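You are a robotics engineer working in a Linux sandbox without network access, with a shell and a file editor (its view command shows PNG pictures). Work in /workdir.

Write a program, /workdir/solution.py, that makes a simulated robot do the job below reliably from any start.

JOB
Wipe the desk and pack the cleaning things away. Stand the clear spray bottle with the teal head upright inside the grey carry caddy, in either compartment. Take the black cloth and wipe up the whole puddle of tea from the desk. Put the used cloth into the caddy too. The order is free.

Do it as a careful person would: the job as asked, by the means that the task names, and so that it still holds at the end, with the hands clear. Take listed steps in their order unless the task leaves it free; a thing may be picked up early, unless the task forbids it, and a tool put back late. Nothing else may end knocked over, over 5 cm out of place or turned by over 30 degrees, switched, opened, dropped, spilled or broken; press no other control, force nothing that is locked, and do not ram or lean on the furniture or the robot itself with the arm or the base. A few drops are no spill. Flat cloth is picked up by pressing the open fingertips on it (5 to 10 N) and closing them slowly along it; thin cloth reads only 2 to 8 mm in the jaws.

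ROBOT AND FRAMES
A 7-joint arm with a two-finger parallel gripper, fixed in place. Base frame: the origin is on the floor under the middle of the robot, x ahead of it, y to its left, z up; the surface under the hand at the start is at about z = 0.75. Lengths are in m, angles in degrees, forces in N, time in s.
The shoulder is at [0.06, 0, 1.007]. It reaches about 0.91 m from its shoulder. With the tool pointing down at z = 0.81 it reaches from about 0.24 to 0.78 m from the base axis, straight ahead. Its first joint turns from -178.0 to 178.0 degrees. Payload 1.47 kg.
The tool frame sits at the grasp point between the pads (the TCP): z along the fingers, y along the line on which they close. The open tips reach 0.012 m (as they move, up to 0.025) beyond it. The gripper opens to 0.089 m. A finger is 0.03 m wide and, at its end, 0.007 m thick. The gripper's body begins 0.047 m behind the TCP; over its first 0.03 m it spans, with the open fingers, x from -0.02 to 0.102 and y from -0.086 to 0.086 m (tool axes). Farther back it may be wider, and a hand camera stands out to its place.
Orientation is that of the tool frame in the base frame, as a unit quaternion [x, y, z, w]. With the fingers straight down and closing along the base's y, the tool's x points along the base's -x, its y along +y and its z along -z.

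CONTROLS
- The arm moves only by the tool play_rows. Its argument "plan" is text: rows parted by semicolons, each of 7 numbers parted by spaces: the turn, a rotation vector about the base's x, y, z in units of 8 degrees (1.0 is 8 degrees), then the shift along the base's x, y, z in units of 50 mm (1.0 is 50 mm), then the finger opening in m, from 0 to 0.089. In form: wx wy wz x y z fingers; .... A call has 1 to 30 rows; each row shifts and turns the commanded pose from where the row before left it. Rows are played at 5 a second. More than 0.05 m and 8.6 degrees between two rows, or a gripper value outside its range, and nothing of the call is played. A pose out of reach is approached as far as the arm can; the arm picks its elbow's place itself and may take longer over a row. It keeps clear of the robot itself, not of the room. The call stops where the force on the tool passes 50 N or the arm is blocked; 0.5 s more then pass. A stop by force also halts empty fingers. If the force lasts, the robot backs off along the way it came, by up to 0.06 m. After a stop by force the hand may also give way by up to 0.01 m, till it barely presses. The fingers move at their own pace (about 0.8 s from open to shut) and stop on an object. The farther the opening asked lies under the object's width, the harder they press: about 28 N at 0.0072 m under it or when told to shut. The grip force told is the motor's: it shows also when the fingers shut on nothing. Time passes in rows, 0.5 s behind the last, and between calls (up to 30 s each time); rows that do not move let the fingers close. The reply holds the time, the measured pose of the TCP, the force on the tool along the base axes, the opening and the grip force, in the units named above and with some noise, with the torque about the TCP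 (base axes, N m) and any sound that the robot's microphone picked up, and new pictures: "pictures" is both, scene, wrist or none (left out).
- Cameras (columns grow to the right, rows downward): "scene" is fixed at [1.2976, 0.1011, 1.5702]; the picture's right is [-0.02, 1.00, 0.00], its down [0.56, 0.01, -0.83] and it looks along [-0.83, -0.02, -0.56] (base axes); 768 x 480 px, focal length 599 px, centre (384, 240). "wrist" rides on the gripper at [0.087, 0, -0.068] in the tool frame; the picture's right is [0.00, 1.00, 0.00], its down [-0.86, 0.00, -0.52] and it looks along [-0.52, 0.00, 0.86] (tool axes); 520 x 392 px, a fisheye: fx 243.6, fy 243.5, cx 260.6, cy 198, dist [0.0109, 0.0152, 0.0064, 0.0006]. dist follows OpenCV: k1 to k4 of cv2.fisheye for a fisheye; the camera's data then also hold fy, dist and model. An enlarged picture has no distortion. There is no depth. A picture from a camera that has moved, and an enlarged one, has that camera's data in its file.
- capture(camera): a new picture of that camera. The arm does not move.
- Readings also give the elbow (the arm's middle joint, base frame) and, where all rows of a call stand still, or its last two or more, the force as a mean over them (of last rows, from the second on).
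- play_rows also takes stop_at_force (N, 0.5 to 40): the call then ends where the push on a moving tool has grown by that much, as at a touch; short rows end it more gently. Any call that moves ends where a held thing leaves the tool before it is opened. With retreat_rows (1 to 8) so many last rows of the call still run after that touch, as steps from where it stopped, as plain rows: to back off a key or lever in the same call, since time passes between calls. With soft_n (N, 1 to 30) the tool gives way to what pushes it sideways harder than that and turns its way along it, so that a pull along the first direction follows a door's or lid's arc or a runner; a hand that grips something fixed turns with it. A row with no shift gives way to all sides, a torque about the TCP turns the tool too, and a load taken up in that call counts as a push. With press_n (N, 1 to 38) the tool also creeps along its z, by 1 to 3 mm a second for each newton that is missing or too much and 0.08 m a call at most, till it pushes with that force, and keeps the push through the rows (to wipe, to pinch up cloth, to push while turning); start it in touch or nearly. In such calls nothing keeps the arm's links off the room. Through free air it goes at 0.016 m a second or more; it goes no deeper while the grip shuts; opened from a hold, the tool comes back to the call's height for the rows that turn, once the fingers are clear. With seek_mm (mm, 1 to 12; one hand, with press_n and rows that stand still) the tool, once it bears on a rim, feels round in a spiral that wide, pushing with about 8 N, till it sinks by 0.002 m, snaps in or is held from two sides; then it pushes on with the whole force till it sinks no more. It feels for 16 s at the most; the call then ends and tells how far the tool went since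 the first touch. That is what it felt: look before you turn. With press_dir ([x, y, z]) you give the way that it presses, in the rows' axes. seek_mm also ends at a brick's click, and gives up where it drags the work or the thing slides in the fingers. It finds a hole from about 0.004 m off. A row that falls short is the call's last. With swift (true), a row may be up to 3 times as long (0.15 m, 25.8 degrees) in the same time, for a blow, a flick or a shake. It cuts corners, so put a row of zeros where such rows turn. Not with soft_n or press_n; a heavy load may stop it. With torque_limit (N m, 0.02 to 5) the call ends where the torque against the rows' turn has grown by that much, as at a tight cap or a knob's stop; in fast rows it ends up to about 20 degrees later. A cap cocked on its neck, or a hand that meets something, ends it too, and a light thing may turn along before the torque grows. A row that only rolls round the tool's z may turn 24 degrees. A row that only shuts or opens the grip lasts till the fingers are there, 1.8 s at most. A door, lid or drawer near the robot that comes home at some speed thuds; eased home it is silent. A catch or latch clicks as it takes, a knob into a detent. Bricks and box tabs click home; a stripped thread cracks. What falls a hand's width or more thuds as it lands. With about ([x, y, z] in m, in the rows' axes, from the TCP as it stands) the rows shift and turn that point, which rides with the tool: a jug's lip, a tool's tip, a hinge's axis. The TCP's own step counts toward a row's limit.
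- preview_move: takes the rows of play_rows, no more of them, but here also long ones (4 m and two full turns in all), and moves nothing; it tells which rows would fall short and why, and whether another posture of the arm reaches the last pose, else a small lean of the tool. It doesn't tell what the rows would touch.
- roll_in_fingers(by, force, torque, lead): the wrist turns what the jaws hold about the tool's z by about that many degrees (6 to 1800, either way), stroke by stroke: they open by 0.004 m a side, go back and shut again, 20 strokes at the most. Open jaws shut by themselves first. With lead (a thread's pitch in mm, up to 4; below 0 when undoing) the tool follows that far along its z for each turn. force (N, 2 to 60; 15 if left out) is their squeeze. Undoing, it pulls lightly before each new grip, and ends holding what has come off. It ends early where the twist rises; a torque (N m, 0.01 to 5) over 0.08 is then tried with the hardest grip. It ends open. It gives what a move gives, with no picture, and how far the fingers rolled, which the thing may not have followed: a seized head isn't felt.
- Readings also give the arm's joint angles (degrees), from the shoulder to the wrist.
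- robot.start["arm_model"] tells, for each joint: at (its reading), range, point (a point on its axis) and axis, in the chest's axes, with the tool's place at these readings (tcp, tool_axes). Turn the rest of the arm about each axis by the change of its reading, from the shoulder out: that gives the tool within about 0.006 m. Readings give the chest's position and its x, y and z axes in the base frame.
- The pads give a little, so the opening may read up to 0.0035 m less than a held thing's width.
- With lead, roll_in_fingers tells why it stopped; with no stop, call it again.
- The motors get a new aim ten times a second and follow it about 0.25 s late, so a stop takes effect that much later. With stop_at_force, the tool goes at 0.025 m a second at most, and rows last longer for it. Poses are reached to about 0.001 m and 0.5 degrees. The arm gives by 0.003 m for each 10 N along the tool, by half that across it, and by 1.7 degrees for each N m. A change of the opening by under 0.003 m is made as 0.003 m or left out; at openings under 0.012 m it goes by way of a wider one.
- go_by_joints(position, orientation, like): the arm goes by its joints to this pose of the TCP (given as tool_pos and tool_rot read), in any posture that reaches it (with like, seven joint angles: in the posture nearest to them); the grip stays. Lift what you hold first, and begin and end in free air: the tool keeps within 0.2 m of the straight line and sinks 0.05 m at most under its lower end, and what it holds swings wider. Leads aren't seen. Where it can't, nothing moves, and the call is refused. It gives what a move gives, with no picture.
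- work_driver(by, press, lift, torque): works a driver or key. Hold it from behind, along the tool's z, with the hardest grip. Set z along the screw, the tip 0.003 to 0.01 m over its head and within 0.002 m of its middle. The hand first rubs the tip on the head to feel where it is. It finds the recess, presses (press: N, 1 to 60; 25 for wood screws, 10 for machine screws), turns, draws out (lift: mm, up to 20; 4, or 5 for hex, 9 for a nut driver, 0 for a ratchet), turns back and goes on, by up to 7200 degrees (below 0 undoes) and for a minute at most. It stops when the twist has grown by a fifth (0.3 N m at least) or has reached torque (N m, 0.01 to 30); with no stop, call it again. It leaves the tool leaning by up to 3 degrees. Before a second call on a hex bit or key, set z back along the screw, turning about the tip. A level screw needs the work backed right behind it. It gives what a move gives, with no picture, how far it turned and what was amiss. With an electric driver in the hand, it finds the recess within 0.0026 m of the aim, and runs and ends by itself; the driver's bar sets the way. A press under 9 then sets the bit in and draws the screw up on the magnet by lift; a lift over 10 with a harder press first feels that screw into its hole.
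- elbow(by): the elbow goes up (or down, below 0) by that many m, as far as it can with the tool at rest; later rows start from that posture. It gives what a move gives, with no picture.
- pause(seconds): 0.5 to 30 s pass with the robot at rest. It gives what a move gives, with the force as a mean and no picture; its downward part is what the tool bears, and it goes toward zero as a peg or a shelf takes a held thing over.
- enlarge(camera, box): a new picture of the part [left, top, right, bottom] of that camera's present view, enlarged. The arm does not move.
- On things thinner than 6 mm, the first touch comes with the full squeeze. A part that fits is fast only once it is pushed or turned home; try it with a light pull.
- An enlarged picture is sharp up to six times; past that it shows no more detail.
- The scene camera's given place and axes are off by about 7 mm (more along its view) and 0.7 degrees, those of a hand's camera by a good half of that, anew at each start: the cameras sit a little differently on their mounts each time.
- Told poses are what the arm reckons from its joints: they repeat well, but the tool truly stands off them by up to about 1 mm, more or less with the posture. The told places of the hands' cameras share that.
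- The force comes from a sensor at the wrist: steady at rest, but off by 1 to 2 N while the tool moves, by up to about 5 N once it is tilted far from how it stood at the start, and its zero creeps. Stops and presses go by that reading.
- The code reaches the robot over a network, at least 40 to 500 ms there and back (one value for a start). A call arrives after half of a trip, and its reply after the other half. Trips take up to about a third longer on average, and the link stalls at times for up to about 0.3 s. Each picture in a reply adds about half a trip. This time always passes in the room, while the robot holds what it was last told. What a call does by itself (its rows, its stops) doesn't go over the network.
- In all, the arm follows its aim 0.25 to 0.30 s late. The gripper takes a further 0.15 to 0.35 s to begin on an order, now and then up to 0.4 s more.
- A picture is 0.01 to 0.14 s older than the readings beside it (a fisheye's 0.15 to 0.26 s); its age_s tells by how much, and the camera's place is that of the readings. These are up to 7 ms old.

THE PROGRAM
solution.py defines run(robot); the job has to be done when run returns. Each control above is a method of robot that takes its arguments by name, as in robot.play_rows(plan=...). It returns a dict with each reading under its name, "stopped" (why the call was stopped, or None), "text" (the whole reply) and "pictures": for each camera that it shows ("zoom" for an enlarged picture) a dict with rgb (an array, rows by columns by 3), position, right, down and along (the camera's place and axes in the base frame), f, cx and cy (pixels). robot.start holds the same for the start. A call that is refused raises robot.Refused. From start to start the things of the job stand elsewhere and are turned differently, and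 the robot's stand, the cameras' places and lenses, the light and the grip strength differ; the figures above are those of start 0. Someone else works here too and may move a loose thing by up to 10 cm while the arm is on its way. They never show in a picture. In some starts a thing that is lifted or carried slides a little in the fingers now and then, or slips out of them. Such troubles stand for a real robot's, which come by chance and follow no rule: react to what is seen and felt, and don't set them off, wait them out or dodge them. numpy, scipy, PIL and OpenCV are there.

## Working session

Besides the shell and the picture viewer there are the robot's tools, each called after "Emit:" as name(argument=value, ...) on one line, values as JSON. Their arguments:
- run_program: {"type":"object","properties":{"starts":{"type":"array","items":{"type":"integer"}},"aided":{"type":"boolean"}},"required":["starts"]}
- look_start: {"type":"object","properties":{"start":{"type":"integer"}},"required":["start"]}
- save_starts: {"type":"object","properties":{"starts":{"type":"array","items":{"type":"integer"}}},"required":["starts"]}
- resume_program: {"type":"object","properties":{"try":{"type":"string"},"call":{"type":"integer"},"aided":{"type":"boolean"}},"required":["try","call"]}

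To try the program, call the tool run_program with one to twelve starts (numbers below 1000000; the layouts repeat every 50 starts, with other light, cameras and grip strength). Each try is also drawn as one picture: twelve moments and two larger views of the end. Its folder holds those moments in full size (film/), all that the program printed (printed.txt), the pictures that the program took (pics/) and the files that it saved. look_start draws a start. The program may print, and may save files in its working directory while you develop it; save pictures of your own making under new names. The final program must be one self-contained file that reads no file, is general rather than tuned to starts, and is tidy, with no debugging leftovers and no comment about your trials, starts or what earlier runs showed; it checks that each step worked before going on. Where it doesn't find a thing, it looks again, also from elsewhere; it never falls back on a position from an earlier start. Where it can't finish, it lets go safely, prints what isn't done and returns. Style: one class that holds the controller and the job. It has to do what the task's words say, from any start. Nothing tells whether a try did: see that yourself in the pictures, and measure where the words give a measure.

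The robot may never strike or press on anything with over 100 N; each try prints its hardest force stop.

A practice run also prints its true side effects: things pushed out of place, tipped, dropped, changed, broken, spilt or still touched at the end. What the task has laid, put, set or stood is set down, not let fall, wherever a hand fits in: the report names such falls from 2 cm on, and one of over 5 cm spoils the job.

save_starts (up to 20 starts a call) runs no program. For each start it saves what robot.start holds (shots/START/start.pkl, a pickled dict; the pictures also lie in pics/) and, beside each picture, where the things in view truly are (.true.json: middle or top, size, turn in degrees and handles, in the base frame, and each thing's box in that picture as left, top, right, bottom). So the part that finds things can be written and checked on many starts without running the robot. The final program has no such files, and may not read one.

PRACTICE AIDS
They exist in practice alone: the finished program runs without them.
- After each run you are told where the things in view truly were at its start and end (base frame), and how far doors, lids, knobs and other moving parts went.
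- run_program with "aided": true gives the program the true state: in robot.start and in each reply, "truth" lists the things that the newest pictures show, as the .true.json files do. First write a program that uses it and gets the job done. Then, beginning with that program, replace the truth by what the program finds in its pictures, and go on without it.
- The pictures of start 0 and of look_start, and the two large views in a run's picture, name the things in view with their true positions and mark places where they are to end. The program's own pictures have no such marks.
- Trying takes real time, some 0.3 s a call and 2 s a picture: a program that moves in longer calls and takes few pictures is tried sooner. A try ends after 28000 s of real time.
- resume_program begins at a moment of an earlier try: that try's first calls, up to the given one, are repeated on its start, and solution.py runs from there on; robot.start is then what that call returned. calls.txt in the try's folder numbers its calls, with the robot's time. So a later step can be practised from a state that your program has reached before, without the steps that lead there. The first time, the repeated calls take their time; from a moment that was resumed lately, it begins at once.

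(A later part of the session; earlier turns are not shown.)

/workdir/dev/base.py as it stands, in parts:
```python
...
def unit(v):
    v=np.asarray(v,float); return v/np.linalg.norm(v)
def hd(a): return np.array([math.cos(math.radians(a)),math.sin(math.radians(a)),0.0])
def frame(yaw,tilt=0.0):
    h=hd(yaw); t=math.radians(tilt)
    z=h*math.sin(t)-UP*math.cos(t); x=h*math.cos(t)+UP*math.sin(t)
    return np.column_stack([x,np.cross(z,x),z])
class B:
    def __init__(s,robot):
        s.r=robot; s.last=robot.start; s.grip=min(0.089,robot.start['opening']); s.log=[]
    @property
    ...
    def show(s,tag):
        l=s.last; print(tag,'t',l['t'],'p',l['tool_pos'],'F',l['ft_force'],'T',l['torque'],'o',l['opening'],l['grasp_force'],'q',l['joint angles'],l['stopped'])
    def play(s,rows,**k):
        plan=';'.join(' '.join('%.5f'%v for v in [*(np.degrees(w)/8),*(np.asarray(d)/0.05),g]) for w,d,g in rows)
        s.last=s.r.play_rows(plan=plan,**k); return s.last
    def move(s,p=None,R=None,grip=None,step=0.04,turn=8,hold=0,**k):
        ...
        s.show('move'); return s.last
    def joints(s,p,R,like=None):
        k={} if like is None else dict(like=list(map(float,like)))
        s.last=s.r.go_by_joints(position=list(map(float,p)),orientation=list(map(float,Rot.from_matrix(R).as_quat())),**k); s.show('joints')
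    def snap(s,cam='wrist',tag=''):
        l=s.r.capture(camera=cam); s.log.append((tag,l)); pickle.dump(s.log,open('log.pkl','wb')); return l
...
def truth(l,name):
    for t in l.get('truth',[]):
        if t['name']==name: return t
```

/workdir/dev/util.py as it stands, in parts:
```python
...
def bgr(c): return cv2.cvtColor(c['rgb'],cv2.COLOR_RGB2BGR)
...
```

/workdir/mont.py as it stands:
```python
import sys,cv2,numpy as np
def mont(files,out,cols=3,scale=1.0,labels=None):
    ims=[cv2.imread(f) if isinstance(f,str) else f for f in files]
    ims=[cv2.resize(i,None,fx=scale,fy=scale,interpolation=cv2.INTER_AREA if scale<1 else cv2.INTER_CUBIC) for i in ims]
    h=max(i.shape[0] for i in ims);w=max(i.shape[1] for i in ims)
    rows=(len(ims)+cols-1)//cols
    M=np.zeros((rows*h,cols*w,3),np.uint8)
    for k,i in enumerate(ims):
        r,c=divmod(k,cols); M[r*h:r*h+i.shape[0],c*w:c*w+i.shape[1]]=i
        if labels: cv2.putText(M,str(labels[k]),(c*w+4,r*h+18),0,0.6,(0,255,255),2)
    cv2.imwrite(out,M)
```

```bash
cd /workdir; cat > dev/logv.py <<'E'
import sys; sys.path.insert(0,'/workdir/dev')
from util import *
L=pickle.load(open(sys.argv[1]+'/log.pkl','rb')); ims=[];lb=[]
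for t,l in L:
    for k,c in l['pictures'].items():
        im=bgr(c); s=300/im.shape[0]; ims.append(cv2.resize(im,None,fx=s,fy=s,interpolation=cv2.INTER_AREA)); lb.append(t)
mont(ims,'v/a.png',4,1,lb)
E
python3 dev/logv.py runs/004_start0; grep -E '^(move|press|pinch |wiped t)' runs/004_start0/printed.txt | cut -c1-220; grep -o "^[a-z0-9]* \|'name': 'cloth'.*'top_z': [0-9.]*" runs/004_start0/printed.txt | grep cloth | cut -c1-220
```

```text
move t 7.5 p [0.5214, -0.3341, 0.8007] F [0.5, 0.1, -0.6] T [-0.02, 0.08, 0.0] o 0.0888 0.1 q [-2.1, 38.0, -39.4, 102.4, 30.4, 50.6, -33.5] None
move t 10.2 p [0.5218, -0.3353, 0.7639] F [0.4, 0.0, 1.3] T [-0.02, 0.07, -0.01] o 0.0888 0.4 q [-4.3, 41.8, -36.4, 102.4, 32.8, 46.7, -35.0] stopped in row 2: the force on the tool changed by as much as was asked; the c
press t 11.7 p [0.5223, -0.3355, 0.7636] F [-0.4, 0.1, 6.7] T [0.07, 0.02, 0.0] o 0.0892 0.5 q [-4.4, 41.8, -36.2, 102.4, 33.0, 46.5, -35.1] None
pinch t 22.2 p [0.5231, -0.3354, 0.7764] F [0.9, -0.1, 6.9] T [0.0, 0.04, -0.02] o 0.0072 11.5 q [-3.8, 40.4, -37.0, 102.5, 31.9, 47.5, -34.1] None
move t 26.6 p [0.5212, -0.3348, 0.9222] F [0.0, 0.2, -1.1] T [-0.03, 0.01, 0.0] o 0.0072 11.7 q [-0.5, 27.3, -43.1, 96.1, 20.7, 64.7, -27.4] None
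move t 31.2 p [0.5209, -0.3355, 1.1712] F [0.7, 0.2, -0.4] T [-0.04, 0.12, 0.0] o 0.0072 11.0 q [-19.3, 35.3, -41.2, 37.9, 24.7, 112.2, -23.0] None
move t 36.7 p [0.4492, -0.0343, 1.171] F [0.4, 0.1, -0.6] T [-0.02, 0.05, -0.01] o 0.0072 10.9 q [26.3, -15.6, -25.2, 97.6, -6.5, 96.3, 23.2] None
move t 41.1 p [0.449, -0.0346, 0.8201] F [0.2, 0.1, 0.4] T [-0.03, 0.02, 0.01] o 0.0072 11.5 q [25.5, -0.2, -30.6, 144.6, 0.1, 35.5, 16.8] None
move t 44.4 p [0.4497, -0.0356, 0.782] F [0.7, -0.4, 1.7] T [0.0, 0.02, 0.0] o 0.0072 11.2 q [24.6, 6.9, -29.0, 145.5, 7.4, 28.4, 11.3] stopped in row 2: the force on the tool changed by as much as was asked; the command
wiped t 51.1 p [0.4211, -0.0163, 0.7798] F [1.7, 1.2, 5.7] T [0.02, 0.0, 0.0] o 0.0072 11.9 q [26.7, 2.0, -29.0, 151.8, 3.0, 25.9, 17.0] None
move t 57.1 p [0.4184, -0.0172, 1.1564] F [0.3, 0.1, -0.8] T [-0.02, 0.04, -0.01] o 0.0072 11.4 q [24.0, -22.2, -19.8, 106.0, -7.3, 94.8, 26.9] None
move t 60.8 p [0.5303, 0.2435, 1.2256] F [0.5, 0.1, -0.8] T [-0.03, 0.09, 0.0] o 0.0072 11.2 q [29.7, 33.3, -7.8, 24.5, 5.1, 122.1, 48.0] None
move t 65.1 p [0.5812, 0.3648, 1.0905] F [0.6, 0.3, -1.0] T [-0.06, 0.08, -0.01] o 0.0072 10.9 q [36.3, 49.7, -5.8, 22.3, 4.6, 107.8, 56.1] None
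move t 68.5 p [0.5811, 0.3649, 1.0905] F [0.1, 0.1, -0.4] T [-0.01, 0.0, 0.0] o 0.0595 0.1 q [36.3, 49.6, -5.8, 22.4, 4.6, 107.8, 56.0] None
move t 69.4 p [0.5805, 0.3645, 1.0924] F [0.0, 0.2, -0.5] T [-0.03, -0.01, 0.0] o 0.0595 0.1 q [36.3, 49.2, -5.7, 22.8, 4.5, 107.7, 56.0] None
'name': 'cloth', 'centre': [0.522, -0.337, 0.756], 'corners': [[0.736, -0.358, 0.751], [0.41, -0.152, 0.751], [0.321, -0.36, 0.76], [0.612, -0.514, 0.752]], 'top_z': 0.785
'name': 'cloth', 'centre': [0.522, -0.338, 0.832], 'corners': [[0.631, -0.377, 0.765], [0.487, -0.222, 0.751], [0.413, -0.349, 0.774], [0.556, -0.439, 0.758]], 'top_z': 0.924
'name': 'cloth', 'centre': [0.521, -0.338, 1.079], 'corners': [[0.627, -0.379, 1.013], [0.527, -0.25, 0.988], [0.419, -0.328, 1.018], [0.456, -0.405, 1.003]], 'top_z': 1.173
'name': 'cloth', 'centre': [0.448, -0.036, 0.772], 'corners': [[0.551, 0.023, 0.754], [0.391, 0.052, 0.767], [0.348, -0.099, 0.751], [0.493, -0.15, 0.759]], 'top_z': 0.827
'name': 'cloth', 'centre': [0.43, -0.02, 0.763], 'corners': [[0.551, 0.018, 0.751], [0.344, 0.07, 0.759], [0.294, -0.088, 0.751], [0.539, -0.132, 0.763]], 'top_z': 0.797
'name': 'cloth', 'centre': [0.42, -0.021, 1.064], 'corners': [[0.517, -0.041, 1.027], [0.409, 0.078, 0.961], [0.329, -0.02, 0.997], [0.466, -0.096, 0.983]], 'top_z': 1.159
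'name': 'cloth', 'centre': [0.531, 0.238, 1.133], 'corners': [[0.632, 0.212, 1.098], [0.519, 0.332, 1.026], [0.439, 0.236, 1.067], [0.577, 0.16, 1.054]], 'top_z': 1.228
'name': 'cloth', 'centre': [0.58, 0.364, 1.001], 'corners': [[0.653, 0.397, 0.958], [0.499, 0.411, 0.961], [0.488, 0.351, 0.936], [0.648, 0.295, 0.934]], 'top_z': 1.093
'name': 'cloth', 'centre': [0.559, 0.328, 0.779], 'corners': [[0.683, 0.357, 0.764], [0.446, 0.4, 0.766], [0.432, 0.346, 0.761], [0.631, 0.268, 0.779]], 'top_z': 0.832
```

View /workdir/v/a.png

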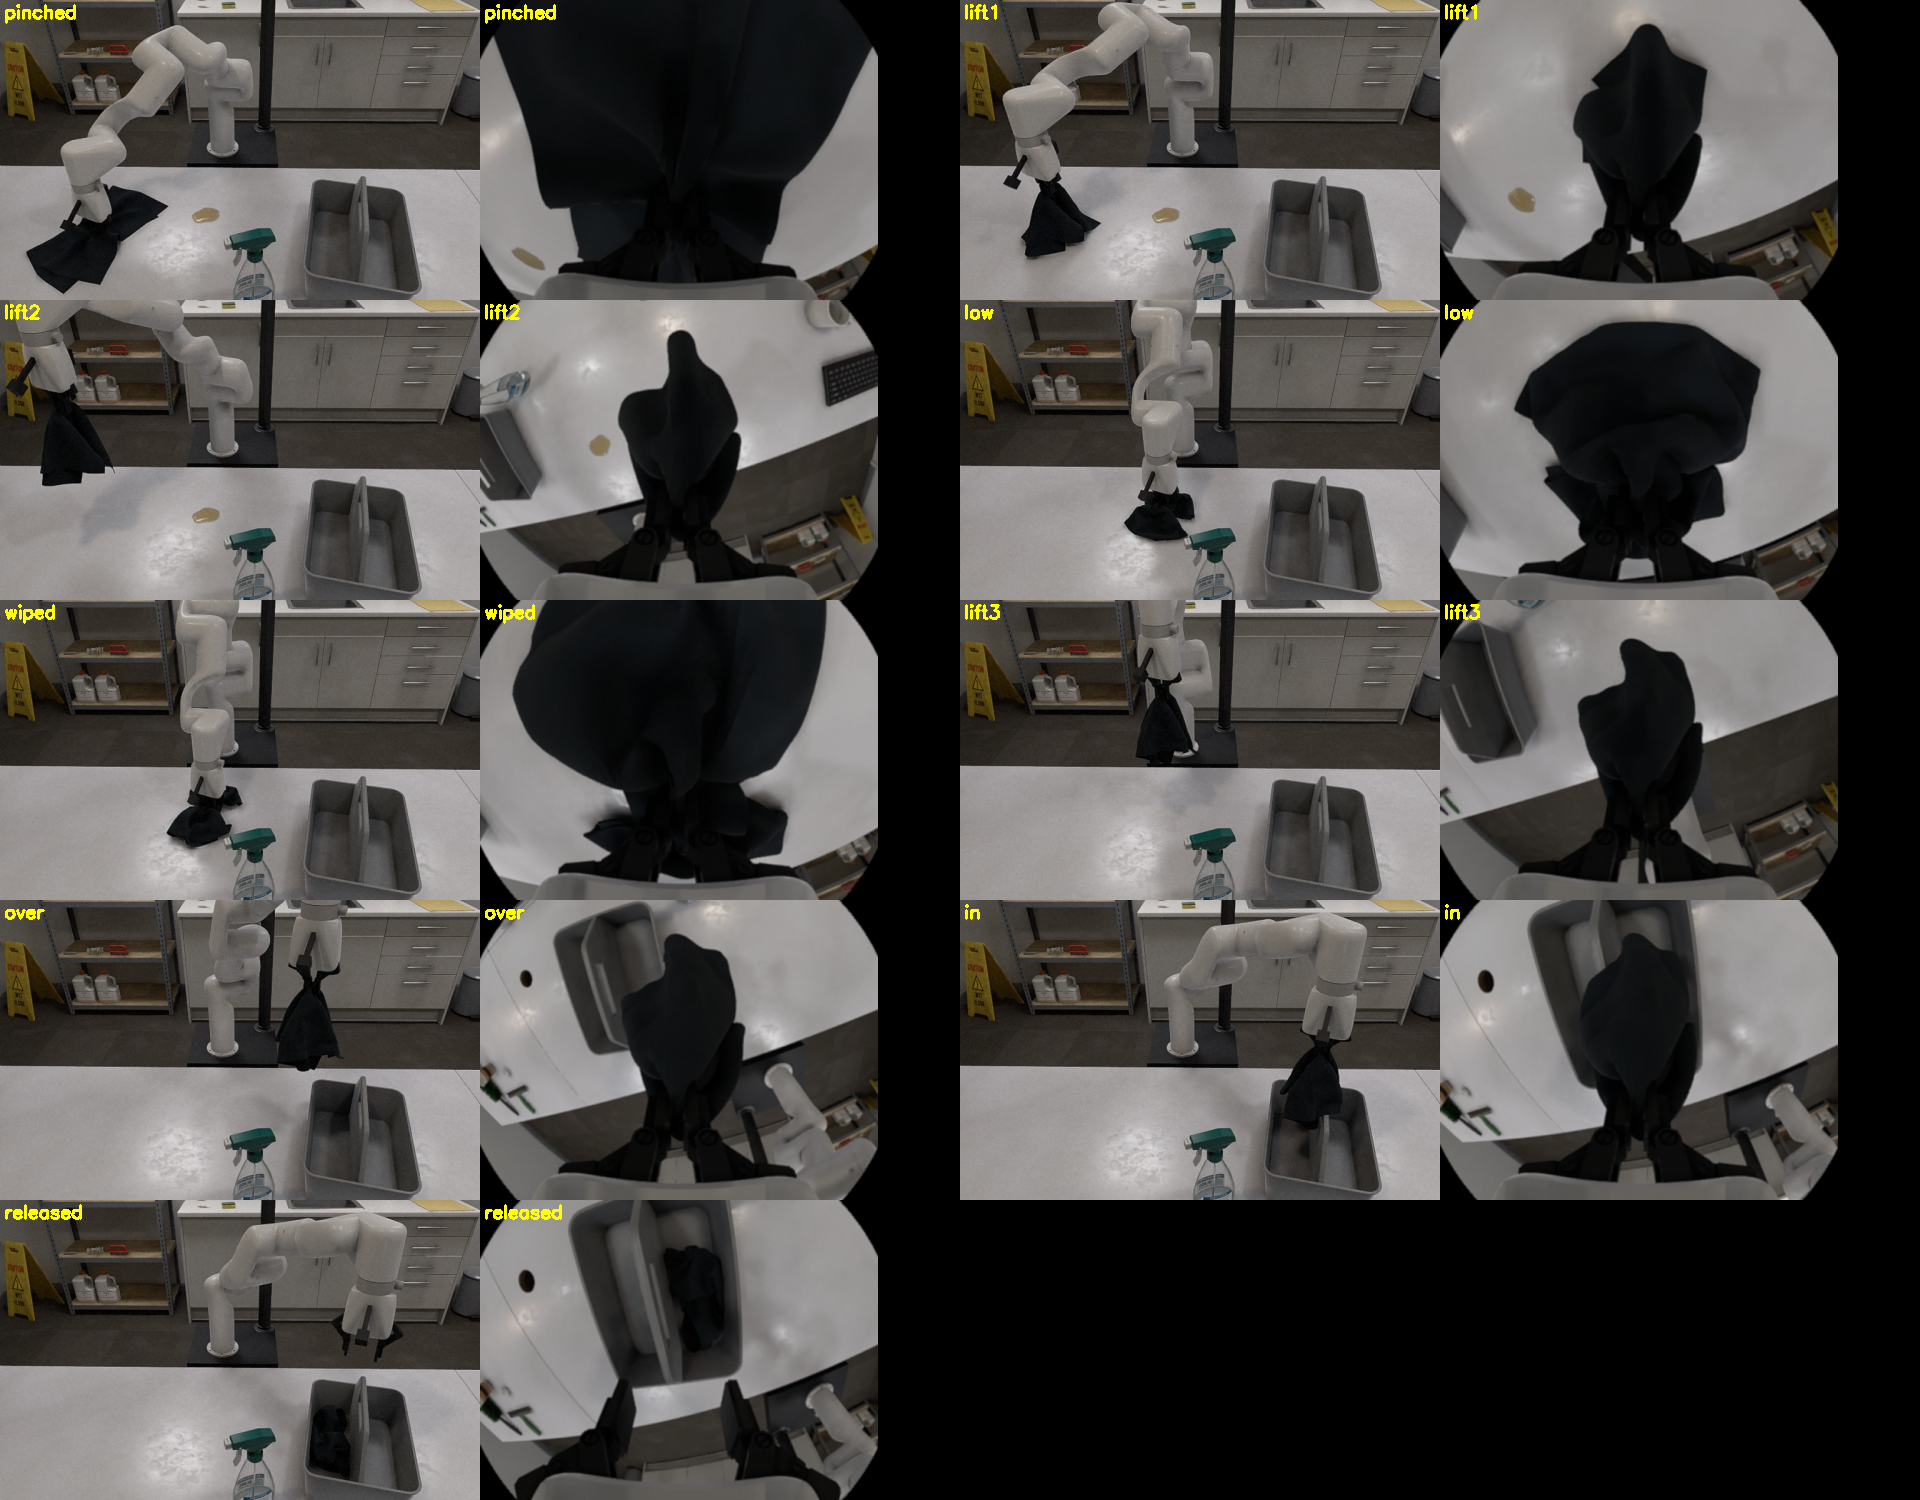

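```bash
cd /workdir; cat > dev/e3.py <<'E'
SH=np.array([0.06,0,1.007])
def slack(p,R):
    v=np.asarray(p)-SH; z=R[:,2]; al=v@z; pe=np.linalg.norm(v-al*z)
    return 0.648-math.hypot(al-0.247,pe-0.076)
def wrap(a): return (a+180)%360-180
def run(robot):
    b=B(robot); Z=np.zeros(3)
    def T(l,names=('spray bottle','cleaning caddy','cloth')):
        return [(t['name'][:7],t['centre'],t.get('yaw'),t.get('tilt')) for t in l['truth'] if t['name'] in names]
    def both(tag):
        b.snap('scene',tag); l=b.snap('wrist',tag); print(tag,T(l)); return l
    b.joints([0.45,0,1.22],frame(0,40),like=[0,-10,0,80,0,80,0])
    l=both('survey')
    C=truth(l,'cleaning caddy'); cd=np.array(C['centre'])
    TILT=45
    for it in range(2):
        bt=truth(l,'spray bottle'); g=np.array([*bt['centre'][:2],0.988]); yaw=bt['yaw']
        for beta in range(0,50,2):
            if slack(g+[0,0,0.02],frame(yaw+beta,TILT))>0.012: break
        R=frame(yaw+beta,TILT); print('beta',beta)
        b.move(g-R[:,2]*0.10,R,hold=2)
        l=both('pre')
        if np.linalg.norm(np.array(truth(l,'spray bottle')['centre'])-bt['centre'])<0.005: break
    b.move(g,R,step=0.015,hold=2); 
    b.play([(Z,Z,x) for x in np.linspace(0.08,0.02,10)]+[(Z,Z,0)]*4); b.grip=0; b.show('closed'); both('closed')
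    inw=unit([*(SH-g)[:2],0])
    b.move(g+[0,0,0.025]+inw*0.005,step=0.01,hold=3)
    b.move(g+[0,0,0.14]+inw*0.12,step=0.025,hold=3); l=both('lifted')
    best=None
    ex=hd(C['yaw']); ey=hd(C['yaw']+90)
    side=1 if ey@(SH-cd)>0 else -1
    for sense in (0,180):
        for al in (-0.07,0,0.07):
            p=cd+ex*al+ey*side*0.056; p[2]=1.14; R=frame(C['yaw']+sense,TILT)
            psi=wrap(C['yaw']+sense-math.degrees(math.atan2(p[1],p[0]-0.06)))
            sc=min(slack(p,R),0.1,0.40-slack(p*[1,1,0]+[0,0,0.99],R))-abs(psi)*0.0003
            if abs(psi)<115 and (best is None or sc>best[0]): best=(sc,p,C['yaw']+sense,psi)
    sc,p,yw,psi=best; print('place',best)
    R=frame(yw,TILT)
    b.move([0.52,0.05,1.22],frame((yaw+beta+wrap(yw))/2,TILT),step=0.03)
    q=p.copy(); q[2]=1.22 if slack([*p[:2],1.22],R)>0.01 else 1.14
    b.move(q,R,step=0.03,turn=6,hold=2); both('over')
    b.move([*p[:2],1.02],R,step=0.02,hold=2)
    b.move([*p[:2],0.975],R,stop_at_force=3); both('down')
    b.play([(Z,Z,x) for x in np.linspace(0.03,0.07,4)]+[(Z,Z,0.07)]*2); b.grip=0.07
    b.move(b.p-R[:,2]*0.03+[0,0,0.08],step=0.02); both('end')
E
cat dev/base.py dev/e3.py > solution.py
```

```text
(no output)
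```

Emit:
run_program(starts=[6,14,17], aided=true)

```text
start 6: the program crashed; ended at 0 s after 1 calls; force stops 0; side effects: none; picture: runs/005_start6/film.png
truly, at the start (base frame, m): spray bottle middle [0.814, 0.119, 0.85], turned -71.0 degrees; cleaning caddy middle [0.565, 0.481, 0.855], turned 64.0 degrees; cloth middle [0.571, -0.336, 0.752], its own corners [[0.441, -0.14, 0.751], [0.49, -0.154, 0.751], [0.795, -0.361, 0.751], [0.781, -0.278, 0.751]], 54% lying open
truly, at the end (base frame, m): spray bottle middle [0.814, 0.119, 0.85], turned -71.0 degrees; cleaning caddy middle [0.565, 0.481, 0.855], turned 64.0 degrees; cloth middle [0.571, -0.336, 0.752], its own corners [[0.441, -0.14, 0.751], [0.49, -0.154, 0.751], [0.795, -0.361, 0.751], [0.781, -0.278, 0.751]], 54% lying open
Traceback (most recent call last):
  File "solution.py", line 63, in run
    b.joints([0.45,0,1.22],frame(0,40),like=[0,-10,0,80,0,80,0])
    ~~~~~~~~^^^^^^^^^^^^^^^^^^^^^^^^^^^^^^^^^^^^^^^^^^^^^^^^^^^^
  File "solution.py", line 37, in joints
    s.last=s.r.go_by_joints(position=list(map(float,p)),orientation=list(map(float,Rot.from_matrix(R).as_quat())),**k); s.show('joints')
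           ~~~~~~~~~~~~~~~~^^^^^^^^^^^^^^^^^^^^^^^^^^^^^^^^^^^^^^^^^^^^^^^^^^^^^^^^^^^^^^^^^^^^^^^^^^^^^^^^^^^^^^^^^^^
Refused: it found no way there; nothing moved

start 14: the program crashed; ended at 0 s after 1 calls; force stops 0; side effects: none; picture: runs/005_start14/film.png
truly, at the start (base frame, m): spray bottle middle [0.764, 0.069, 0.85], turned -71.0 degrees; cleaning caddy middle [0.399, 0.217, 0.855], turned -10.0 degrees; cloth middle [0.521, -0.386, 0.752], its own corners [[0.391, -0.19, 0.751], [0.44, -0.204, 0.751], [0.745, -0.411, 0.751], [0.731, -0.328, 0.751]], 54% lying open
truly, at the end (base frame, m): spray bottle middle [0.764, 0.069, 0.85], turned -71.0 degrees; cleaning caddy middle [0.399, 0.217, 0.855], turned -10.0 degrees; cloth middle [0.521, -0.386, 0.752], its own corners [[0.391, -0.19, 0.751], [0.44, -0.204, 0.751], [0.745, -0.411, 0.751], [0.731, -0.328, 0.751]], 54% lying open
Traceback (most recent call last):
  File "solution.py", line 63, in run
    b.joints([0.45,0,1.22],frame(0,40),like=[0,-10,0,80,0,80,0])
    ~~~~~~~~^^^^^^^^^^^^^^^^^^^^^^^^^^^^^^^^^^^^^^^^^^^^^^^^^^^^
  File "solution.py", line 37, in joints
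    s.last=s.r.go_by_joints(position=list(map(float,p)),orientation=list(map(float,Rot.from_matrix(R).as_quat())),**k); s.show('joints')
           ~~~~~~~~~~~~~~~~^^^^^^^^^^^^^^^^^^^^^^^^^^^^^^^^^^^^^^^^^^^^^^^^^^^^^^^^^^^^^^^^^^^^^^^^^^^^^^^^^^^^^^^^^^^
Refused: it found no way there; nothing moved

start 17: the program crashed; ended at 0 s after 1 calls; force stops 0; side effects: none; picture: runs/005_start17/film.png
truly, at the start (base frame, m): spray bottle middle [0.764, 0.119, 0.85], turned -71.0 degrees; cleaning caddy middle [0.627, 0.401, 0.855], turned 106.0 degrees; cloth middle [0.521, -0.336, 0.752], its own corners [[0.391, -0.14, 0.751], [0.44, -0.154, 0.751], [0.745, -0.361, 0.751], [0.731, -0.278, 0.751]], 54% lying open
truly, at the end (base frame, m): spray bottle middle [0.764, 0.119, 0.85], turned -71.0 degrees; cleaning caddy middle [0.627, 0.401, 0.855], turned 106.0 degrees; cloth middle [0.521, -0.336, 0.752], its own corners [[0.391, -0.14, 0.751], [0.44, -0.154, 0.751], [0.745, -0.361, 0.751], [0.731, -0.278, 0.751]], 54% lying open
Traceback (most recent call last):
  File "solution.py", line 63, in run
    b.joints([0.45,0,1.22],frame(0,40),like=[0,-10,0,80,0,80,0])
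    ~~~~~~~~^^^^^^^^^^^^^^^^^^^^^^^^^^^^^^^^^^^^^^^^^^^^^^^^^^^^
  File "solution.py", line 37, in joints
    s.last=s.r.go_by_joints(position=list(map(float,p)),orientation=list(map(float,Rot.from_matrix(R).as_quat())),**k); s.show('joints')
           ~~~~~~~~~~~~~~~~^^^^^^^^^^^^^^^^^^^^^^^^^^^^^^^^^^^^^^^^^^^^^^^^^^^^^^^^^^^^^^^^^^^^^^^^^^^^^^^^^^^^^^^^^^^
Refused: it found no way there; nothing moved
```

```bash
cd /workdir; ls runs; for r in runs/00[567]*; do echo $r; cut -c1-200 $r/printed.txt | grep -v '^survey'; done 2>/dev/null | head -30
```

```text
002_start4
003_start0
004_start0
005_start14
005_start17
005_start6
runs/005_start14
Traceback (most recent call last):
  File "solution.py", line 63, in run
    b.joints([0.45,0,1.22],frame(0,40),like=[0,-10,0,80,0,80,0])
    ~~~~~~~~^^^^^^^^^^^^^^^^^^^^^^^^^^^^^^^^^^^^^^^^^^^^^^^^^^^^
  File "solution.py", line 37, in joints
    s.last=s.r.go_by_joints(position=list(map(float,p)),orientation=list(map(float,Rot.from_matrix(R).as_quat())),**k); s.show('joints')
           ~~~~~~~~~~~~~~~~^^^^^^^^^^^^^^^^^^^^^^^^^^^^^^^^^^^^^^^^^^^^^^^^^^^^^^^^^^^^^^^^^^^^^^^^^^^^^^^^^^^^^^^^^^^
Refused: it found no way there; nothing moved
runs/005_start17
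Traceback (most recent call last):
  File "solution.py", line 63, in run
    b.joints([0.45,0,1.22],frame(0,40),like=[0,-10,0,80,0,80,0])
    ~~~~~~~~^^^^^^^^^^^^^^^^^^^^^^^^^^^^^^^^^^^^^^^^^^^^^^^^^^^^
  File "solution.py", line 37, in joints
    s.last=s.r.go_by_joints(position=list(map(float,p)),orientation=list(map(float,Rot.from_matrix(R).as_quat())),**k); s.show('joints')
           ~~~~~~~~~~~~~~~~^^^^^^^^^^^^^^^^^^^^^^^^^^^^^^^^^^^^^^^^^^^^^^^^^^^^^^^^^^^^^^^^^^^^^^^^^^^^^^^^^^^^^^^^^^^
```

```bash
cd /workdir; python3 - <<'E'
s=open('dev/base.py').read()
s=s.replace("    def joints(s","""    def go(s,p,yaw,tilt,step=0.04,turn=8,hold=0,**k):
        R=s.R; y0=math.degrees(math.atan2(-R[0,1],R[1,1]))+180; y0=s.yaw+(y0-s.yaw+180)%360-180
        t0=math.degrees(math.asin(R[2,0])); p0=s.p; d=np.asarray(p)-p0
        n=max(1,math.ceil(np.linalg.norm(d)/step),math.ceil(math.hypot(yaw-y0,tilt-t0)/turn)); rows=[]
        for i in range(1,n+1):
            N=frame(y0+(yaw-y0)*i/n,t0+(tilt-t0)*i/n); rows.append((Rot.from_matrix(N@R.T).as_rotvec(),d/n,s.grip)); R=N
        rows+=[(np.zeros(3),np.zeros(3),s.grip)]*hold
        for i in range(0,len(rows),30):
            s.play(rows[i:i+30],**k)
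            if s.last['stopped']: break
        s.yaw=yaw; s.show('go %s %.0f %.0f'%(np.round(p,3),yaw,tilt)); return s.last
    def joints(s""")
s=s.replace("s.log=[]","s.log=[]; s.yaw=180.0 if robot.start['joint angles'][6]<0 else -180.0")
s=s.replace("l['joint angles'],l['stopped'])","l['joint angles'],'el',l['elbow'],l['stopped'])")
open('dev/base.py','w').write(s)
s=open('dev/e3.py').read()
s=s.replace("b.joints([0.45,0,1.22],frame(0,40),like=[0,-10,0,80,0,80,0])","b.go([0.42,0,1.22],0,0); b.go([0.45,0,1.22],0,40,hold=2)")
s=s.replace("b.move(g-R[:,2]*0.10,R,hold=2)","b.go(g-R[:,2]*0.10,yaw+beta,TILT,hold=2)")
s=s.replace("b.move([0.52,0.05,1.22],frame((yaw+beta+wrap(yw))/2,TILT),step=0.03)","yw=psi+math.degrees(math.atan2(p[1],p[0]-0.06)); b.go([0.58,0.05,1.22],(yaw+beta+yw)/2,TILT,step=0.03)")
s=s.replace("b.move(q,R,step=0.03,turn=6,hold=2)","b.go(q,yw,TILT,step=0.03,turn=6,hold=2)")
open('dev/e3.py','w').write(s)
E
cat dev/base.py dev/e3.py > solution.py
```

```text
(no output)
```

Emit:
run_program(starts=[6,14,17], aided=true)

```text
start 6: the program ran to its end; ended at 47 s after 27 calls; force stops 0; side effects: none; picture: runs/006_start6/film.png
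truly, at the start (base frame, m): spray bottle middle [0.814, 0.119, 0.85], turned -71.0 degrees; cleaning caddy middle [0.565, 0.481, 0.855], turned 64.0 degrees; cloth middle [0.571, -0.336, 0.752], its own corners [[0.441, -0.14, 0.751], [0.49, -0.154, 0.751], [0.795, -0.361, 0.751], [0.781, -0.278, 0.751]], 54% lying open
truly, at the end (base frame, m): spray bottle middle [0.515, 0.508, 0.854], turned 64.0 degrees; cleaning caddy middle [0.565, 0.481, 0.855], turned 64.0 degrees; cloth middle [0.571, -0.336, 0.752], its own corners [[0.441, -0.14, 0.751], [0.49, -0.154, 0.751], [0.795, -0.361, 0.751], [0.781, -0.278, 0.751]], 54% lying open; spray head middle [0.517, 0.513, 0.888], turned 64.0 degrees; spray nozzle middle [0.541, 0.561, 0.999], turned to 0.0 degrees (shut 0.0, open 90.0); spray trigger middle [0.531, 0.541, 0.964], turned to -0.0 degrees (shut 0.0, open 19.0)
truly, parts that move: spray nozzle turns from 0 (shut) to 90 (open) degrees: 0 at the start, 0 to 0 on the way, 0 at the end; spray trigger turns from 0 (shut) to 19 (open) degrees: -0 at the start, -0 to -0 on the way, -0 at the end
T [0.1, -0.06, 0.1] o 0.0888 0.1 q [12.0, 53.4, 18.1, 47.8, -60.0, 72.6, 85.4] el [0.3161, 0.0711, 1.1419] None
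closed t 20.7 p [0.8144, 0.1192, 0.9883] F [-0.8, -0.6, 0.4] T [0.07, -0.07, 0.08] o 0.0247 26.7 q [12.4, 54.0, 17.9, 46.6, -60.0, 73.1, 85.4] el [0.3169, 0.073, 1.139] None
closed [('spray b', [0.816, 0.118, 0.85], -49.0, 0), ('cleanin', [0.565, 0.481, 0.855], 64.0, 0), ('cloth', [0.571, -0.336, 0.752], None, None)]
move t 23.5 p [0.8084, 0.1184, 1.0124] F [-0.4, -0.4, -2.2] T [0.06, -0.05, 0.06] o 0.0247 26.9 q [12.5, 51.8, 18.0, 46.7, -59.1, 74.7, 83.9] el [0.312, 0.0719, 1.1489] None
move t 26.3 p [0.6961, 0.1002, 1.1279] F [-0.6, -0.4, -2.1] T [0.07, -0.06, 0.07] o 0.0247 27.0 q [6.7, 21.0, 20.9, 77.1, -52.5, 76.0, 85.0] el [0.208, 0.0362, 1.263] None
lifted [('spray b', [0.697, 0.099, 0.99], -49.0, 0), ('cleanin', [0.565, 0.481, 0.855], 64.0, 0), ('cloth', [0.571, -0.336, 0.752], None, None)]
place (0.09520996899856184, array([0.51466753, 0.50554878, 1.14      ]), 64.0, 15.966770004793915)
go [0.58 0.05 1.22] 8 45 t 29.8 p [0.5799, 0.0496, 1.2205] F [-0.5, 0.1, -3.5] T [0.02, -0.18, -0.05] o 0.0247 26.6 q [6.2, -20.8, -1.2, 116.9, 2.9, 38.8, -4.5] el [0.005, -0.0069, 1.3] None
go [0.515 0.506 1.22 ] 64 45 t 34.2 p [0.5145, 0.506, 1.2193] F [-0.7, 0.6, -3.9] T [0.08, -0.15, -0.13] o 0.0247 26.5 q [30.8, 12.3, 16.3, 80.8, 13.4, 44.9, -24.1] el [0.148, 0.0699, 1.283] None
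over [('spray b', [0.515, 0.508, 1.081], 64.0, 0), ('cleanin', [0.565, 0.481, 0.855], 64.0, 0), ('cloth', [0.571, -0.336, 0.752], None, None)]
move t 38.2 p [0.5146, 0.5062, 1.0211] F [-0.3, 0.6, -3.7] T [0.07, -0.1, -0.1] o 0.0247 26.4 q [27.9, 16.7, 21.4, 107.0, 24.4, 15.6, -38.6] el [0.1672, 0.0781, 1.2741] None
move t 40.5 p [0.5147, 0.5055, 0.9928] F [-0.2, 0.5, -3.0] T [0.05, -0.13, -0.1] o 0.0247 26.6 q [26.3, 19.1, 23.6, 108.8, 26.8, 11.9, -42.5] el [0.1771, 0.0822, 1.268] stopped in row 2: the force on the tool changed by as much as was asked; the commanded pose now lies on the row's line, as far along as the tool got
down [('spray b', [0.515, 0.507, 0.854], 64.0, 0), ('cleanin', [0.565, 0.481, 0.855], 64.0, 0), ('cloth', [0.571, -0.336, 0.752], None, None)]
move t 46.5 p [0.5051, 0.4865, 1.0941] F [-0.4, 0.9, -1.3] T [0.03, -0.1, -0.12] o 0.0701 0.2 q [25.1, 8.6, 21.8, 105.4, 23.8, 25.2, -36.5] el [0.135, 0.0571, 1.2891] None
end [('spray b', [0.515, 0.508, 0.854], 64.0, 0), ('cleanin', [0.565, 0.481, 0.855], 64.0, 0), ('cloth', [0.571, -0.336, 0.752], None, None)]

start 14: the program ran to its end; ended at 44 s after 27 calls; force stops 0; side effects: none; picture: runs/006_start14/film.png
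truly, at the start (base frame, m): spray bottle middle [0.764, 0.069, 0.85], turned -71.0 degrees; cleaning caddy middle [0.399, 0.217, 0.855], turned -10.0 degrees; cloth middle [0.521, -0.386, 0.752], its own corners [[0.391, -0.19, 0.751], [0.44, -0.204, 0.751], [0.745, -0.411, 0.751], [0.731, -0.328, 0.751]], 54% lying open
truly, at the end (base frame, m): spray bottle middle [0.458, 0.149, 0.854], turned -10.0 degrees; cleaning caddy middle [0.399, 0.217, 0.855], turned -10.0 degrees; cloth middle [0.521, -0.386, 0.752], its own corners [[0.391, -0.19, 0.751], [0.44, -0.204, 0.751], [0.745, -0.411, 0.751], [0.731, -0.328, 0.751]], 54% lying open; spray head middle [0.463, 0.148, 0.888], turned -10.0 degrees; spray nozzle middle [0.517, 0.138, 0.999], turned to 0.0 degrees (shut 0.0, open 90.0); spray trigger middle [0.494, 0.142, 0.964], turned to -0.0 degrees (shut 0.0, open 19.0)
truly, parts that move: spray nozzle turns from 0 (shut) to 90 (open) degrees: 0 at the start, 0 to 0 on the way, 0 at the end; spray trigger turns from 0 (shut) to 19 (open) degrees: -0 at the start, -0 to -0 on the way, -0 at the end
 0.0889 0.1 q [6.2, 55.2, 33.8, 46.5, -71.7, 93.5, 101.9] el [0.321, 0.058, 1.1381] None
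closed t 20.5 p [0.7638, 0.0705, 0.9874] F [0.1, -0.4, 0.3] T [0.06, 0.04, -0.03] o 0.0248 21.8 q [6.1, 55.2, 33.9, 46.5, -71.7, 93.5, 101.9] el [0.3209, 0.057, 1.138] None
closed [('spray b', [0.764, 0.069, 0.85], -71.0, 0), ('cleanin', [0.399, 0.217, 0.855], -10.0, 0), ('cloth', [0.521, -0.386, 0.752], None, None)]
move t 23.2 p [0.7593, 0.0687, 1.0126] F [0.2, -0.2, -1.9] T [0.05, 0.03, -0.02] o 0.0248 22.0 q [6.6, 53.5, 33.6, 45.3, -70.9, 95.1, 99.9] el [0.3161, 0.059, 1.1461] None
move t 26.0 p [0.6437, 0.0577, 1.1278] F [0.4, 0.0, -2.0] T [0.02, 0.05, -0.06] o 0.0248 22.3 q [-5.1, 23.5, 38.9, 74.9, -58.5, 96.8, 102.2] el [0.2171, 0.0189, 1.2591] None
lifted [('spray b', [0.644, 0.056, 0.99], -71.0, 0), ('cleanin', [0.399, 0.217, 0.855], -10.0, 0), ('cloth', [0.521, -0.386, 0.752], None, None)]
place (-0.00362470422403895, array([0.45821224, 0.14969539, 1.14      ]), -10.0, -30.602174800901537)
go [0.58 0.05 1.22] -40 45 t 28.5 p [0.5805, 0.0495, 1.2206] F [0.7, -0.1, -2.0] T [0.04, 0.09, -0.05] o 0.0248 22.0 q [-23.7, -12.3, 37.7, 101.0, -31.5, 64.4, 63.1] el [0.0531, 0.038, 1.302] None
go [0.458 0.15  1.22 ] -10 45 t 30.9 p [0.4583, 0.1499, 1.2204] F [0.9, -0.4, -2.1] T [0.03, 0.11, 0.02] o 0.0248 22.3 q [-0.9, -38.4, 22.8, 124.7, -10.8, 52.3, 35.9] el [-0.0841, 0.0232, 1.267] None
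over [('spray b', [0.46, 0.148, 1.083], -10.0, 1), ('cleanin', [0.399, 0.217, 0.855], -10.0, 0), ('cloth', [0.521, -0.386, 0.752], None, None)]
move t 35.0 p [0.4584, 0.1501, 1.0196] F [0.8, -0.5, -2.2] T [0.03, 0.09, 0.03] o 0.0248 22.3 q [-6.5, -38.1, 33.3, 154.4, -15.5, 22.1, 50.3] el [-0.0819, 0.0451, 1.2651] None
move t 37.3 p [0.4579, 0.1498, 0.9919] F [0.7, -0.5, -0.1] T [0.04, 0.04, 0.02] o 0.0248 22.7 q [-10.1, -36.7, 37.4, 157.2, -17.4, 16.9, 53.7] el [-0.0739, 0.056, 1.2668] stopped in row 2: the force on the tool changed by as much as was asked; the commanded pose now lies on the row's line, as far along as the tool got
down [('spray b', [0.459, 0.149, 0.854], -10.0, 0), ('cleanin', [0.399, 0.217, 0.855], -10.0, 0), ('cloth', [0.521, -0.386, 0.752], None, None)]
move t 43.4 p [0.437, 0.1531, 1.0933] F [1.0, -0.4, 0.1] T [0.02, 0.11, 0.01] o 0.0698 0.0 q [0.9, -44.5, 26.7, 147.4, -11.4, 36.7, 43.9] el [-0.1118, 0.0209, 1.2489] None
end [('spray b', [0.458, 0.149, 0.854], -10.0, 0), ('cleanin', [0.399, 0.217, 0.855], -10.0, 0), ('cloth', [0.521, -0.386, 0.752], None, None)]

start 17: the program ran to its end; ended at 54 s after 27 calls; force stops 0; side effects: none; picture: runs/006_start17/film.png
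truly, at the start (base frame, m): spray bottle middle [0.764, 0.119, 0.85], turned -71.0 degrees; cleaning caddy middle [0.627, 0.401, 0.855], turned 106.0 degrees; cloth middle [0.521, -0.336, 0.752], its own corners [[0.391, -0.14, 0.751], [0.44, -0.154, 0.751], [0.745, -0.361, 0.751], [0.731, -0.278, 0.751]], 54% lying open
truly, at the end (base frame, m): spray bottle middle [0.573, 0.386, 0.854], turned 106.0 degrees; cleaning caddy middle [0.627, 0.401, 0.855], turned 106.0 degrees; cloth middle [0.521, -0.336, 0.752], its own corners [[0.391, -0.14, 0.751], [0.44, -0.154, 0.751], [0.745, -0.361, 0.751], [0.731, -0.278, 0.751]], 54% lying open; spray head middle [0.572, 0.391, 0.888], turned 106.0 degrees; spray nozzle middle [0.557, 0.443, 0.999], turned to 0.0 degrees (shut 0.0, open 90.0); spray trigger middle [0.564, 0.421, 0.964], turned to -0.0 degrees (shut 0.0, open 19.0)
truly, parts that move: spray nozzle turns from 0 (shut) to 90 (open) degrees: 0 at the start, 0 to 0 on the way, 0 at the end; spray trigger turns from 0 (shut) to 19 (open) degrees: -0 at the start, -0 to -0 on the way, -0 at the end
 0.5] T [0.12, 0.05, 0.0] o 0.0889 0.1 q [-133.1, -63.3, 118.8, 49.8, 8.1, 74.4, 77.0] el [0.28, 0.1679, 1.116] None
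closed t 23.9 p [0.764, 0.1189, 0.9878] F [0.6, -0.8, 2.9] T [0.08, 0.04, 0.02] o 0.0249 27.1 q [-133.2, -63.4, 118.7, 49.7, 8.2, 74.4, 77.0] el [0.2811, 0.168, 1.1161] None
closed [('spray b', [0.764, 0.119, 0.85], -65.0, 0), ('cleanin', [0.627, 0.401, 0.855], 106.0, 0), ('cloth', [0.521, -0.336, 0.752], None, None)]
move t 27.4 p [0.7589, 0.1178, 1.012] F [0.0, -0.9, -2.0] T [0.1, 0.0, 0.04] o 0.0249 26.9 q [-133.7, -60.8, 120.4, 48.7, 5.4, 76.4, 76.6] el [0.2778, 0.1631, 1.127] None
move t 30.5 p [0.6461, 0.0993, 1.1282] F [0.5, -0.9, -2.1] T [0.1, 0.06, -0.01] o 0.0249 26.8 q [-105.7, -38.7, 105.1, 78.2, -5.7, 75.1, 74.3] el [0.1609, 0.1732, 1.227] None
lifted [('spray b', [0.646, 0.099, 0.991], -65.0, 0), ('cleanin', [0.627, 0.401, 0.855], 106.0, 0), ('cloth', [0.521, -0.336, 0.752], None, None)]
place (0.024133549240634034, array([0.57316935, 0.38556431, 1.14      ]), 106.0, 69.08102189787255)
go [0.58 0.05 1.22] 20 45 t 35.1 p [0.5796, 0.049, 1.2193] F [-1.1, -1.0, -2.9] T [0.1, -0.14, 0.02] o 0.0249 26.9 q [-12.0, -19.9, 10.6, 114.3, 26.6, 45.0, -33.2] el [0.012, 0.02, 1.3] None
go [0.573 0.386 1.14 ] 106 45 t 39.4 p [0.5737, 0.3855, 1.14] F [0.1, 0.3, -2.7] T [0.03, 0.06, 0.0] o 0.0249 26.9 q [11.1, 27.9, 16.4, 64.9, 37.3, 81.4, -84.2] el [0.235, 0.05, 1.2431] None
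over [('spray b', [0.574, 0.386, 1.002], 105.0, 0), ('cleanin', [0.627, 0.401, 0.855], 106.0, 0), ('cloth', [0.521, -0.336, 0.752], None, None)]
move t 43.4 p [0.5732, 0.3855, 1.0203] F [0.7, 0.5, -2.5] T [-0.01, 0.11, 0.07] o 0.0249 27.1 q [10.3, 27.8, 17.1, 82.9, 39.6, 68.0, -95.8] el [0.235, 0.0481, 1.243] None
move t 46.0 p [0.5731, 0.3853, 0.992] F [-0.2, 0.4, -2.3] T [0.03, 0.04, -0.01] o 0.0249 26.9 q [10.1, 28.9, 17.4, 85.6, 40.2, 65.1, -98.3] el [0.24, 0.0481, 1.2391] stopped in row 2: the force on the tool changed by as much as was asked; the commanded pose now lies on the row's line, as far along as the tool got
down [('spray b', [0.573, 0.385, 0.854], 106.0, 0), ('cleanin', [0.627, 0.401, 0.855], 106.0, 0), ('cloth', [0.521, -0.336, 0.752], None, None)]
move t 52.8 p [0.579, 0.3649, 1.0929] F [0.1, 0.8, -0.7] T [-0.01, 0.05, 0.01] o 0.07 0.0 q [7.9, 26.7, 17.3, 73.4, 37.7, 77.8, -90.2] el [0.2328, 0.0399, 1.2461] None
end [('spray b', [0.573, 0.386, 0.854], 106.0, 0), ('cleanin', [0.627, 0.401, 0.855], 106.0, 0), ('cloth', [0.521, -0.336, 0.752], None, None)]
```

```bash
cd /workdir; cut -c1-260 runs/006_start6/printed.txt
```

```text
go [0.42 0.   1.22] 0 0 t 5.3 p [0.4203, 0.0006, 1.2192] F [-0.2, 0.2, -0.2] T [-0.03, -0.03, 0.0] o 0.0888 0.1 q [11.1, -15.8, -8.3, 90.7, -2.4, 104.7, 2.8] el [0.0321, -0.0131, 1.3029] None
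go [0.45 0.   1.22] 0 40 t 7.5 p [0.4497, 0.0002, 1.2211] F [-0.5, 0.1, -0.9] T [-0.01, -0.14, -0.04] o 0.0888 0.1 q [11.2, -43.3, -6.7, 128.0, -9.2, 55.8, 7.2] el [-0.099, -0.0382, 1.2561] None
survey [('spray b', [0.814, 0.119, 0.85], -71.0, 0), ('cleanin', [0.565, 0.481, 0.855], 64.0, 0), ('cloth', [0.571, -0.336, 0.752], None, None)]
beta 22
go [0.768 0.172 1.059] -49 45 t 11.5 p [0.768, 0.1715, 1.0589] F [-0.5, -0.7, 0.2] T [0.09, -0.04, 0.07] o 0.0888 0.1 q [16.8, 46.0, 20.4, 49.6, -59.9, 81.0, 86.1] el [0.289, 0.0881, 1.175] None
pre [('spray b', [0.814, 0.119, 0.85], -71.0, 0), ('cleanin', [0.565, 0.481, 0.855], 64.0, 0), ('cloth', [0.571, -0.336, 0.752], None, None)]
move t 14.9 p [0.8137, 0.1193, 0.9884] F [-0.7, -0.6, 0.3] T [0.1, -0.06, 0.1] o 0.0888 0.1 q [12.0, 53.4, 18.1, 47.8, -60.0, 72.6, 85.4] el [0.3161, 0.0711, 1.1419] None
closed t 20.7 p [0.8144, 0.1192, 0.9883] F [-0.8, -0.6, 0.4] T [0.07, -0.07, 0.08] o 0.0247 26.7 q [12.4, 54.0, 17.9, 46.6, -60.0, 73.1, 85.4] el [0.3169, 0.073, 1.139] None
closed [('spray b', [0.816, 0.118, 0.85], -49.0, 0), ('cleanin', [0.565, 0.481, 0.855], 64.0, 0), ('cloth', [0.571, -0.336, 0.752], None, None)]
move t 23.5 p [0.8084, 0.1184, 1.0124] F [-0.4, -0.4, -2.2] T [0.06, -0.05, 0.06] o 0.0247 26.9 q [12.5, 51.8, 18.0, 46.7, -59.1, 74.7, 83.9] el [0.312, 0.0719, 1.1489] None
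move t 26.3 p [0.6961, 0.1002, 1.1279] F [-0.6, -0.4, -2.1] T [0.07, -0.06, 0.07] o 0.0247 27.0 q [6.7, 21.0, 20.9, 77.1, -52.5, 76.0, 85.0] el [0.208, 0.0362, 1.263] None
lifted [('spray b', [0.697, 0.099, 0.99], -49.0, 0), ('cleanin', [0.565, 0.481, 0.855], 64.0, 0), ('cloth', [0.571, -0.336, 0.752], None, None)]
place (0.09520996899856184, array([0.51466753, 0.50554878, 1.14      ]), 64.0, 15.966770004793915)
go [0.58 0.05 1.22] 8 45 t 29.8 p [0.5799, 0.0496, 1.2205] F [-0.5, 0.1, -3.5] T [0.02, -0.18, -0.05] o 0.0247 26.6 q [6.2, -20.8, -1.2, 116.9, 2.9, 38.8, -4.5] el [0.005, -0.0069, 1.3] None
go [0.515 0.506 1.22 ] 64 45 t 34.2 p [0.5145, 0.506, 1.2193] F [-0.7, 0.6, -3.9] T [0.08, -0.15, -0.13] o 0.0247 26.5 q [30.8, 12.3, 16.3, 80.8, 13.4, 44.9, -24.1] el [0.148, 0.0699, 1.283] None
over [('spray b', [0.515, 0.508, 1.081], 64.0, 0), ('cleanin', [0.565, 0.481, 0.855], 64.0, 0), ('cloth', [0.571, -0.336, 0.752], None, None)]
move t 38.2 p [0.5146, 0.5062, 1.0211] F [-0.3, 0.6, -3.7] T [0.07, -0.1, -0.1] o 0.0247 26.4 q [27.9, 16.7, 21.4, 107.0, 24.4, 15.6, -38.6] el [0.1672, 0.0781, 1.2741] None
move t 40.5 p [0.5147, 0.5055, 0.9928] F [-0.2, 0.5, -3.0] T [0.05, -0.13, -0.1] o 0.0247 26.6 q [26.3, 19.1, 23.6, 108.8, 26.8, 11.9, -42.5] el [0.1771, 0.0822, 1.268] stopped in row 2: the force on the tool changed by as much as was asked; the commanded pose
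down [('spray b', [0.515, 0.507, 0.854], 64.0, 0), ('cleanin', [0.565, 0.481, 0.855], 64.0, 0), ('cloth', [0.571, -0.336, 0.752], None, None)]
move t 46.5 p [0.5051, 0.4865, 1.0941] F [-0.4, 0.9, -1.3] T [0.03, -0.1, -0.12] o 0.0701 0.2 q [25.1, 8.6, 21.8, 105.4, 23.8, 25.2, -36.5] el [0.135, 0.0571, 1.2891] None
end [('spray b', [0.515, 0.508, 0.854], 64.0, 0), ('cleanin', [0.565, 0.481, 0.855], 64.0, 0), ('cloth', [0.571, -0.336, 0.752], None, None)]
```

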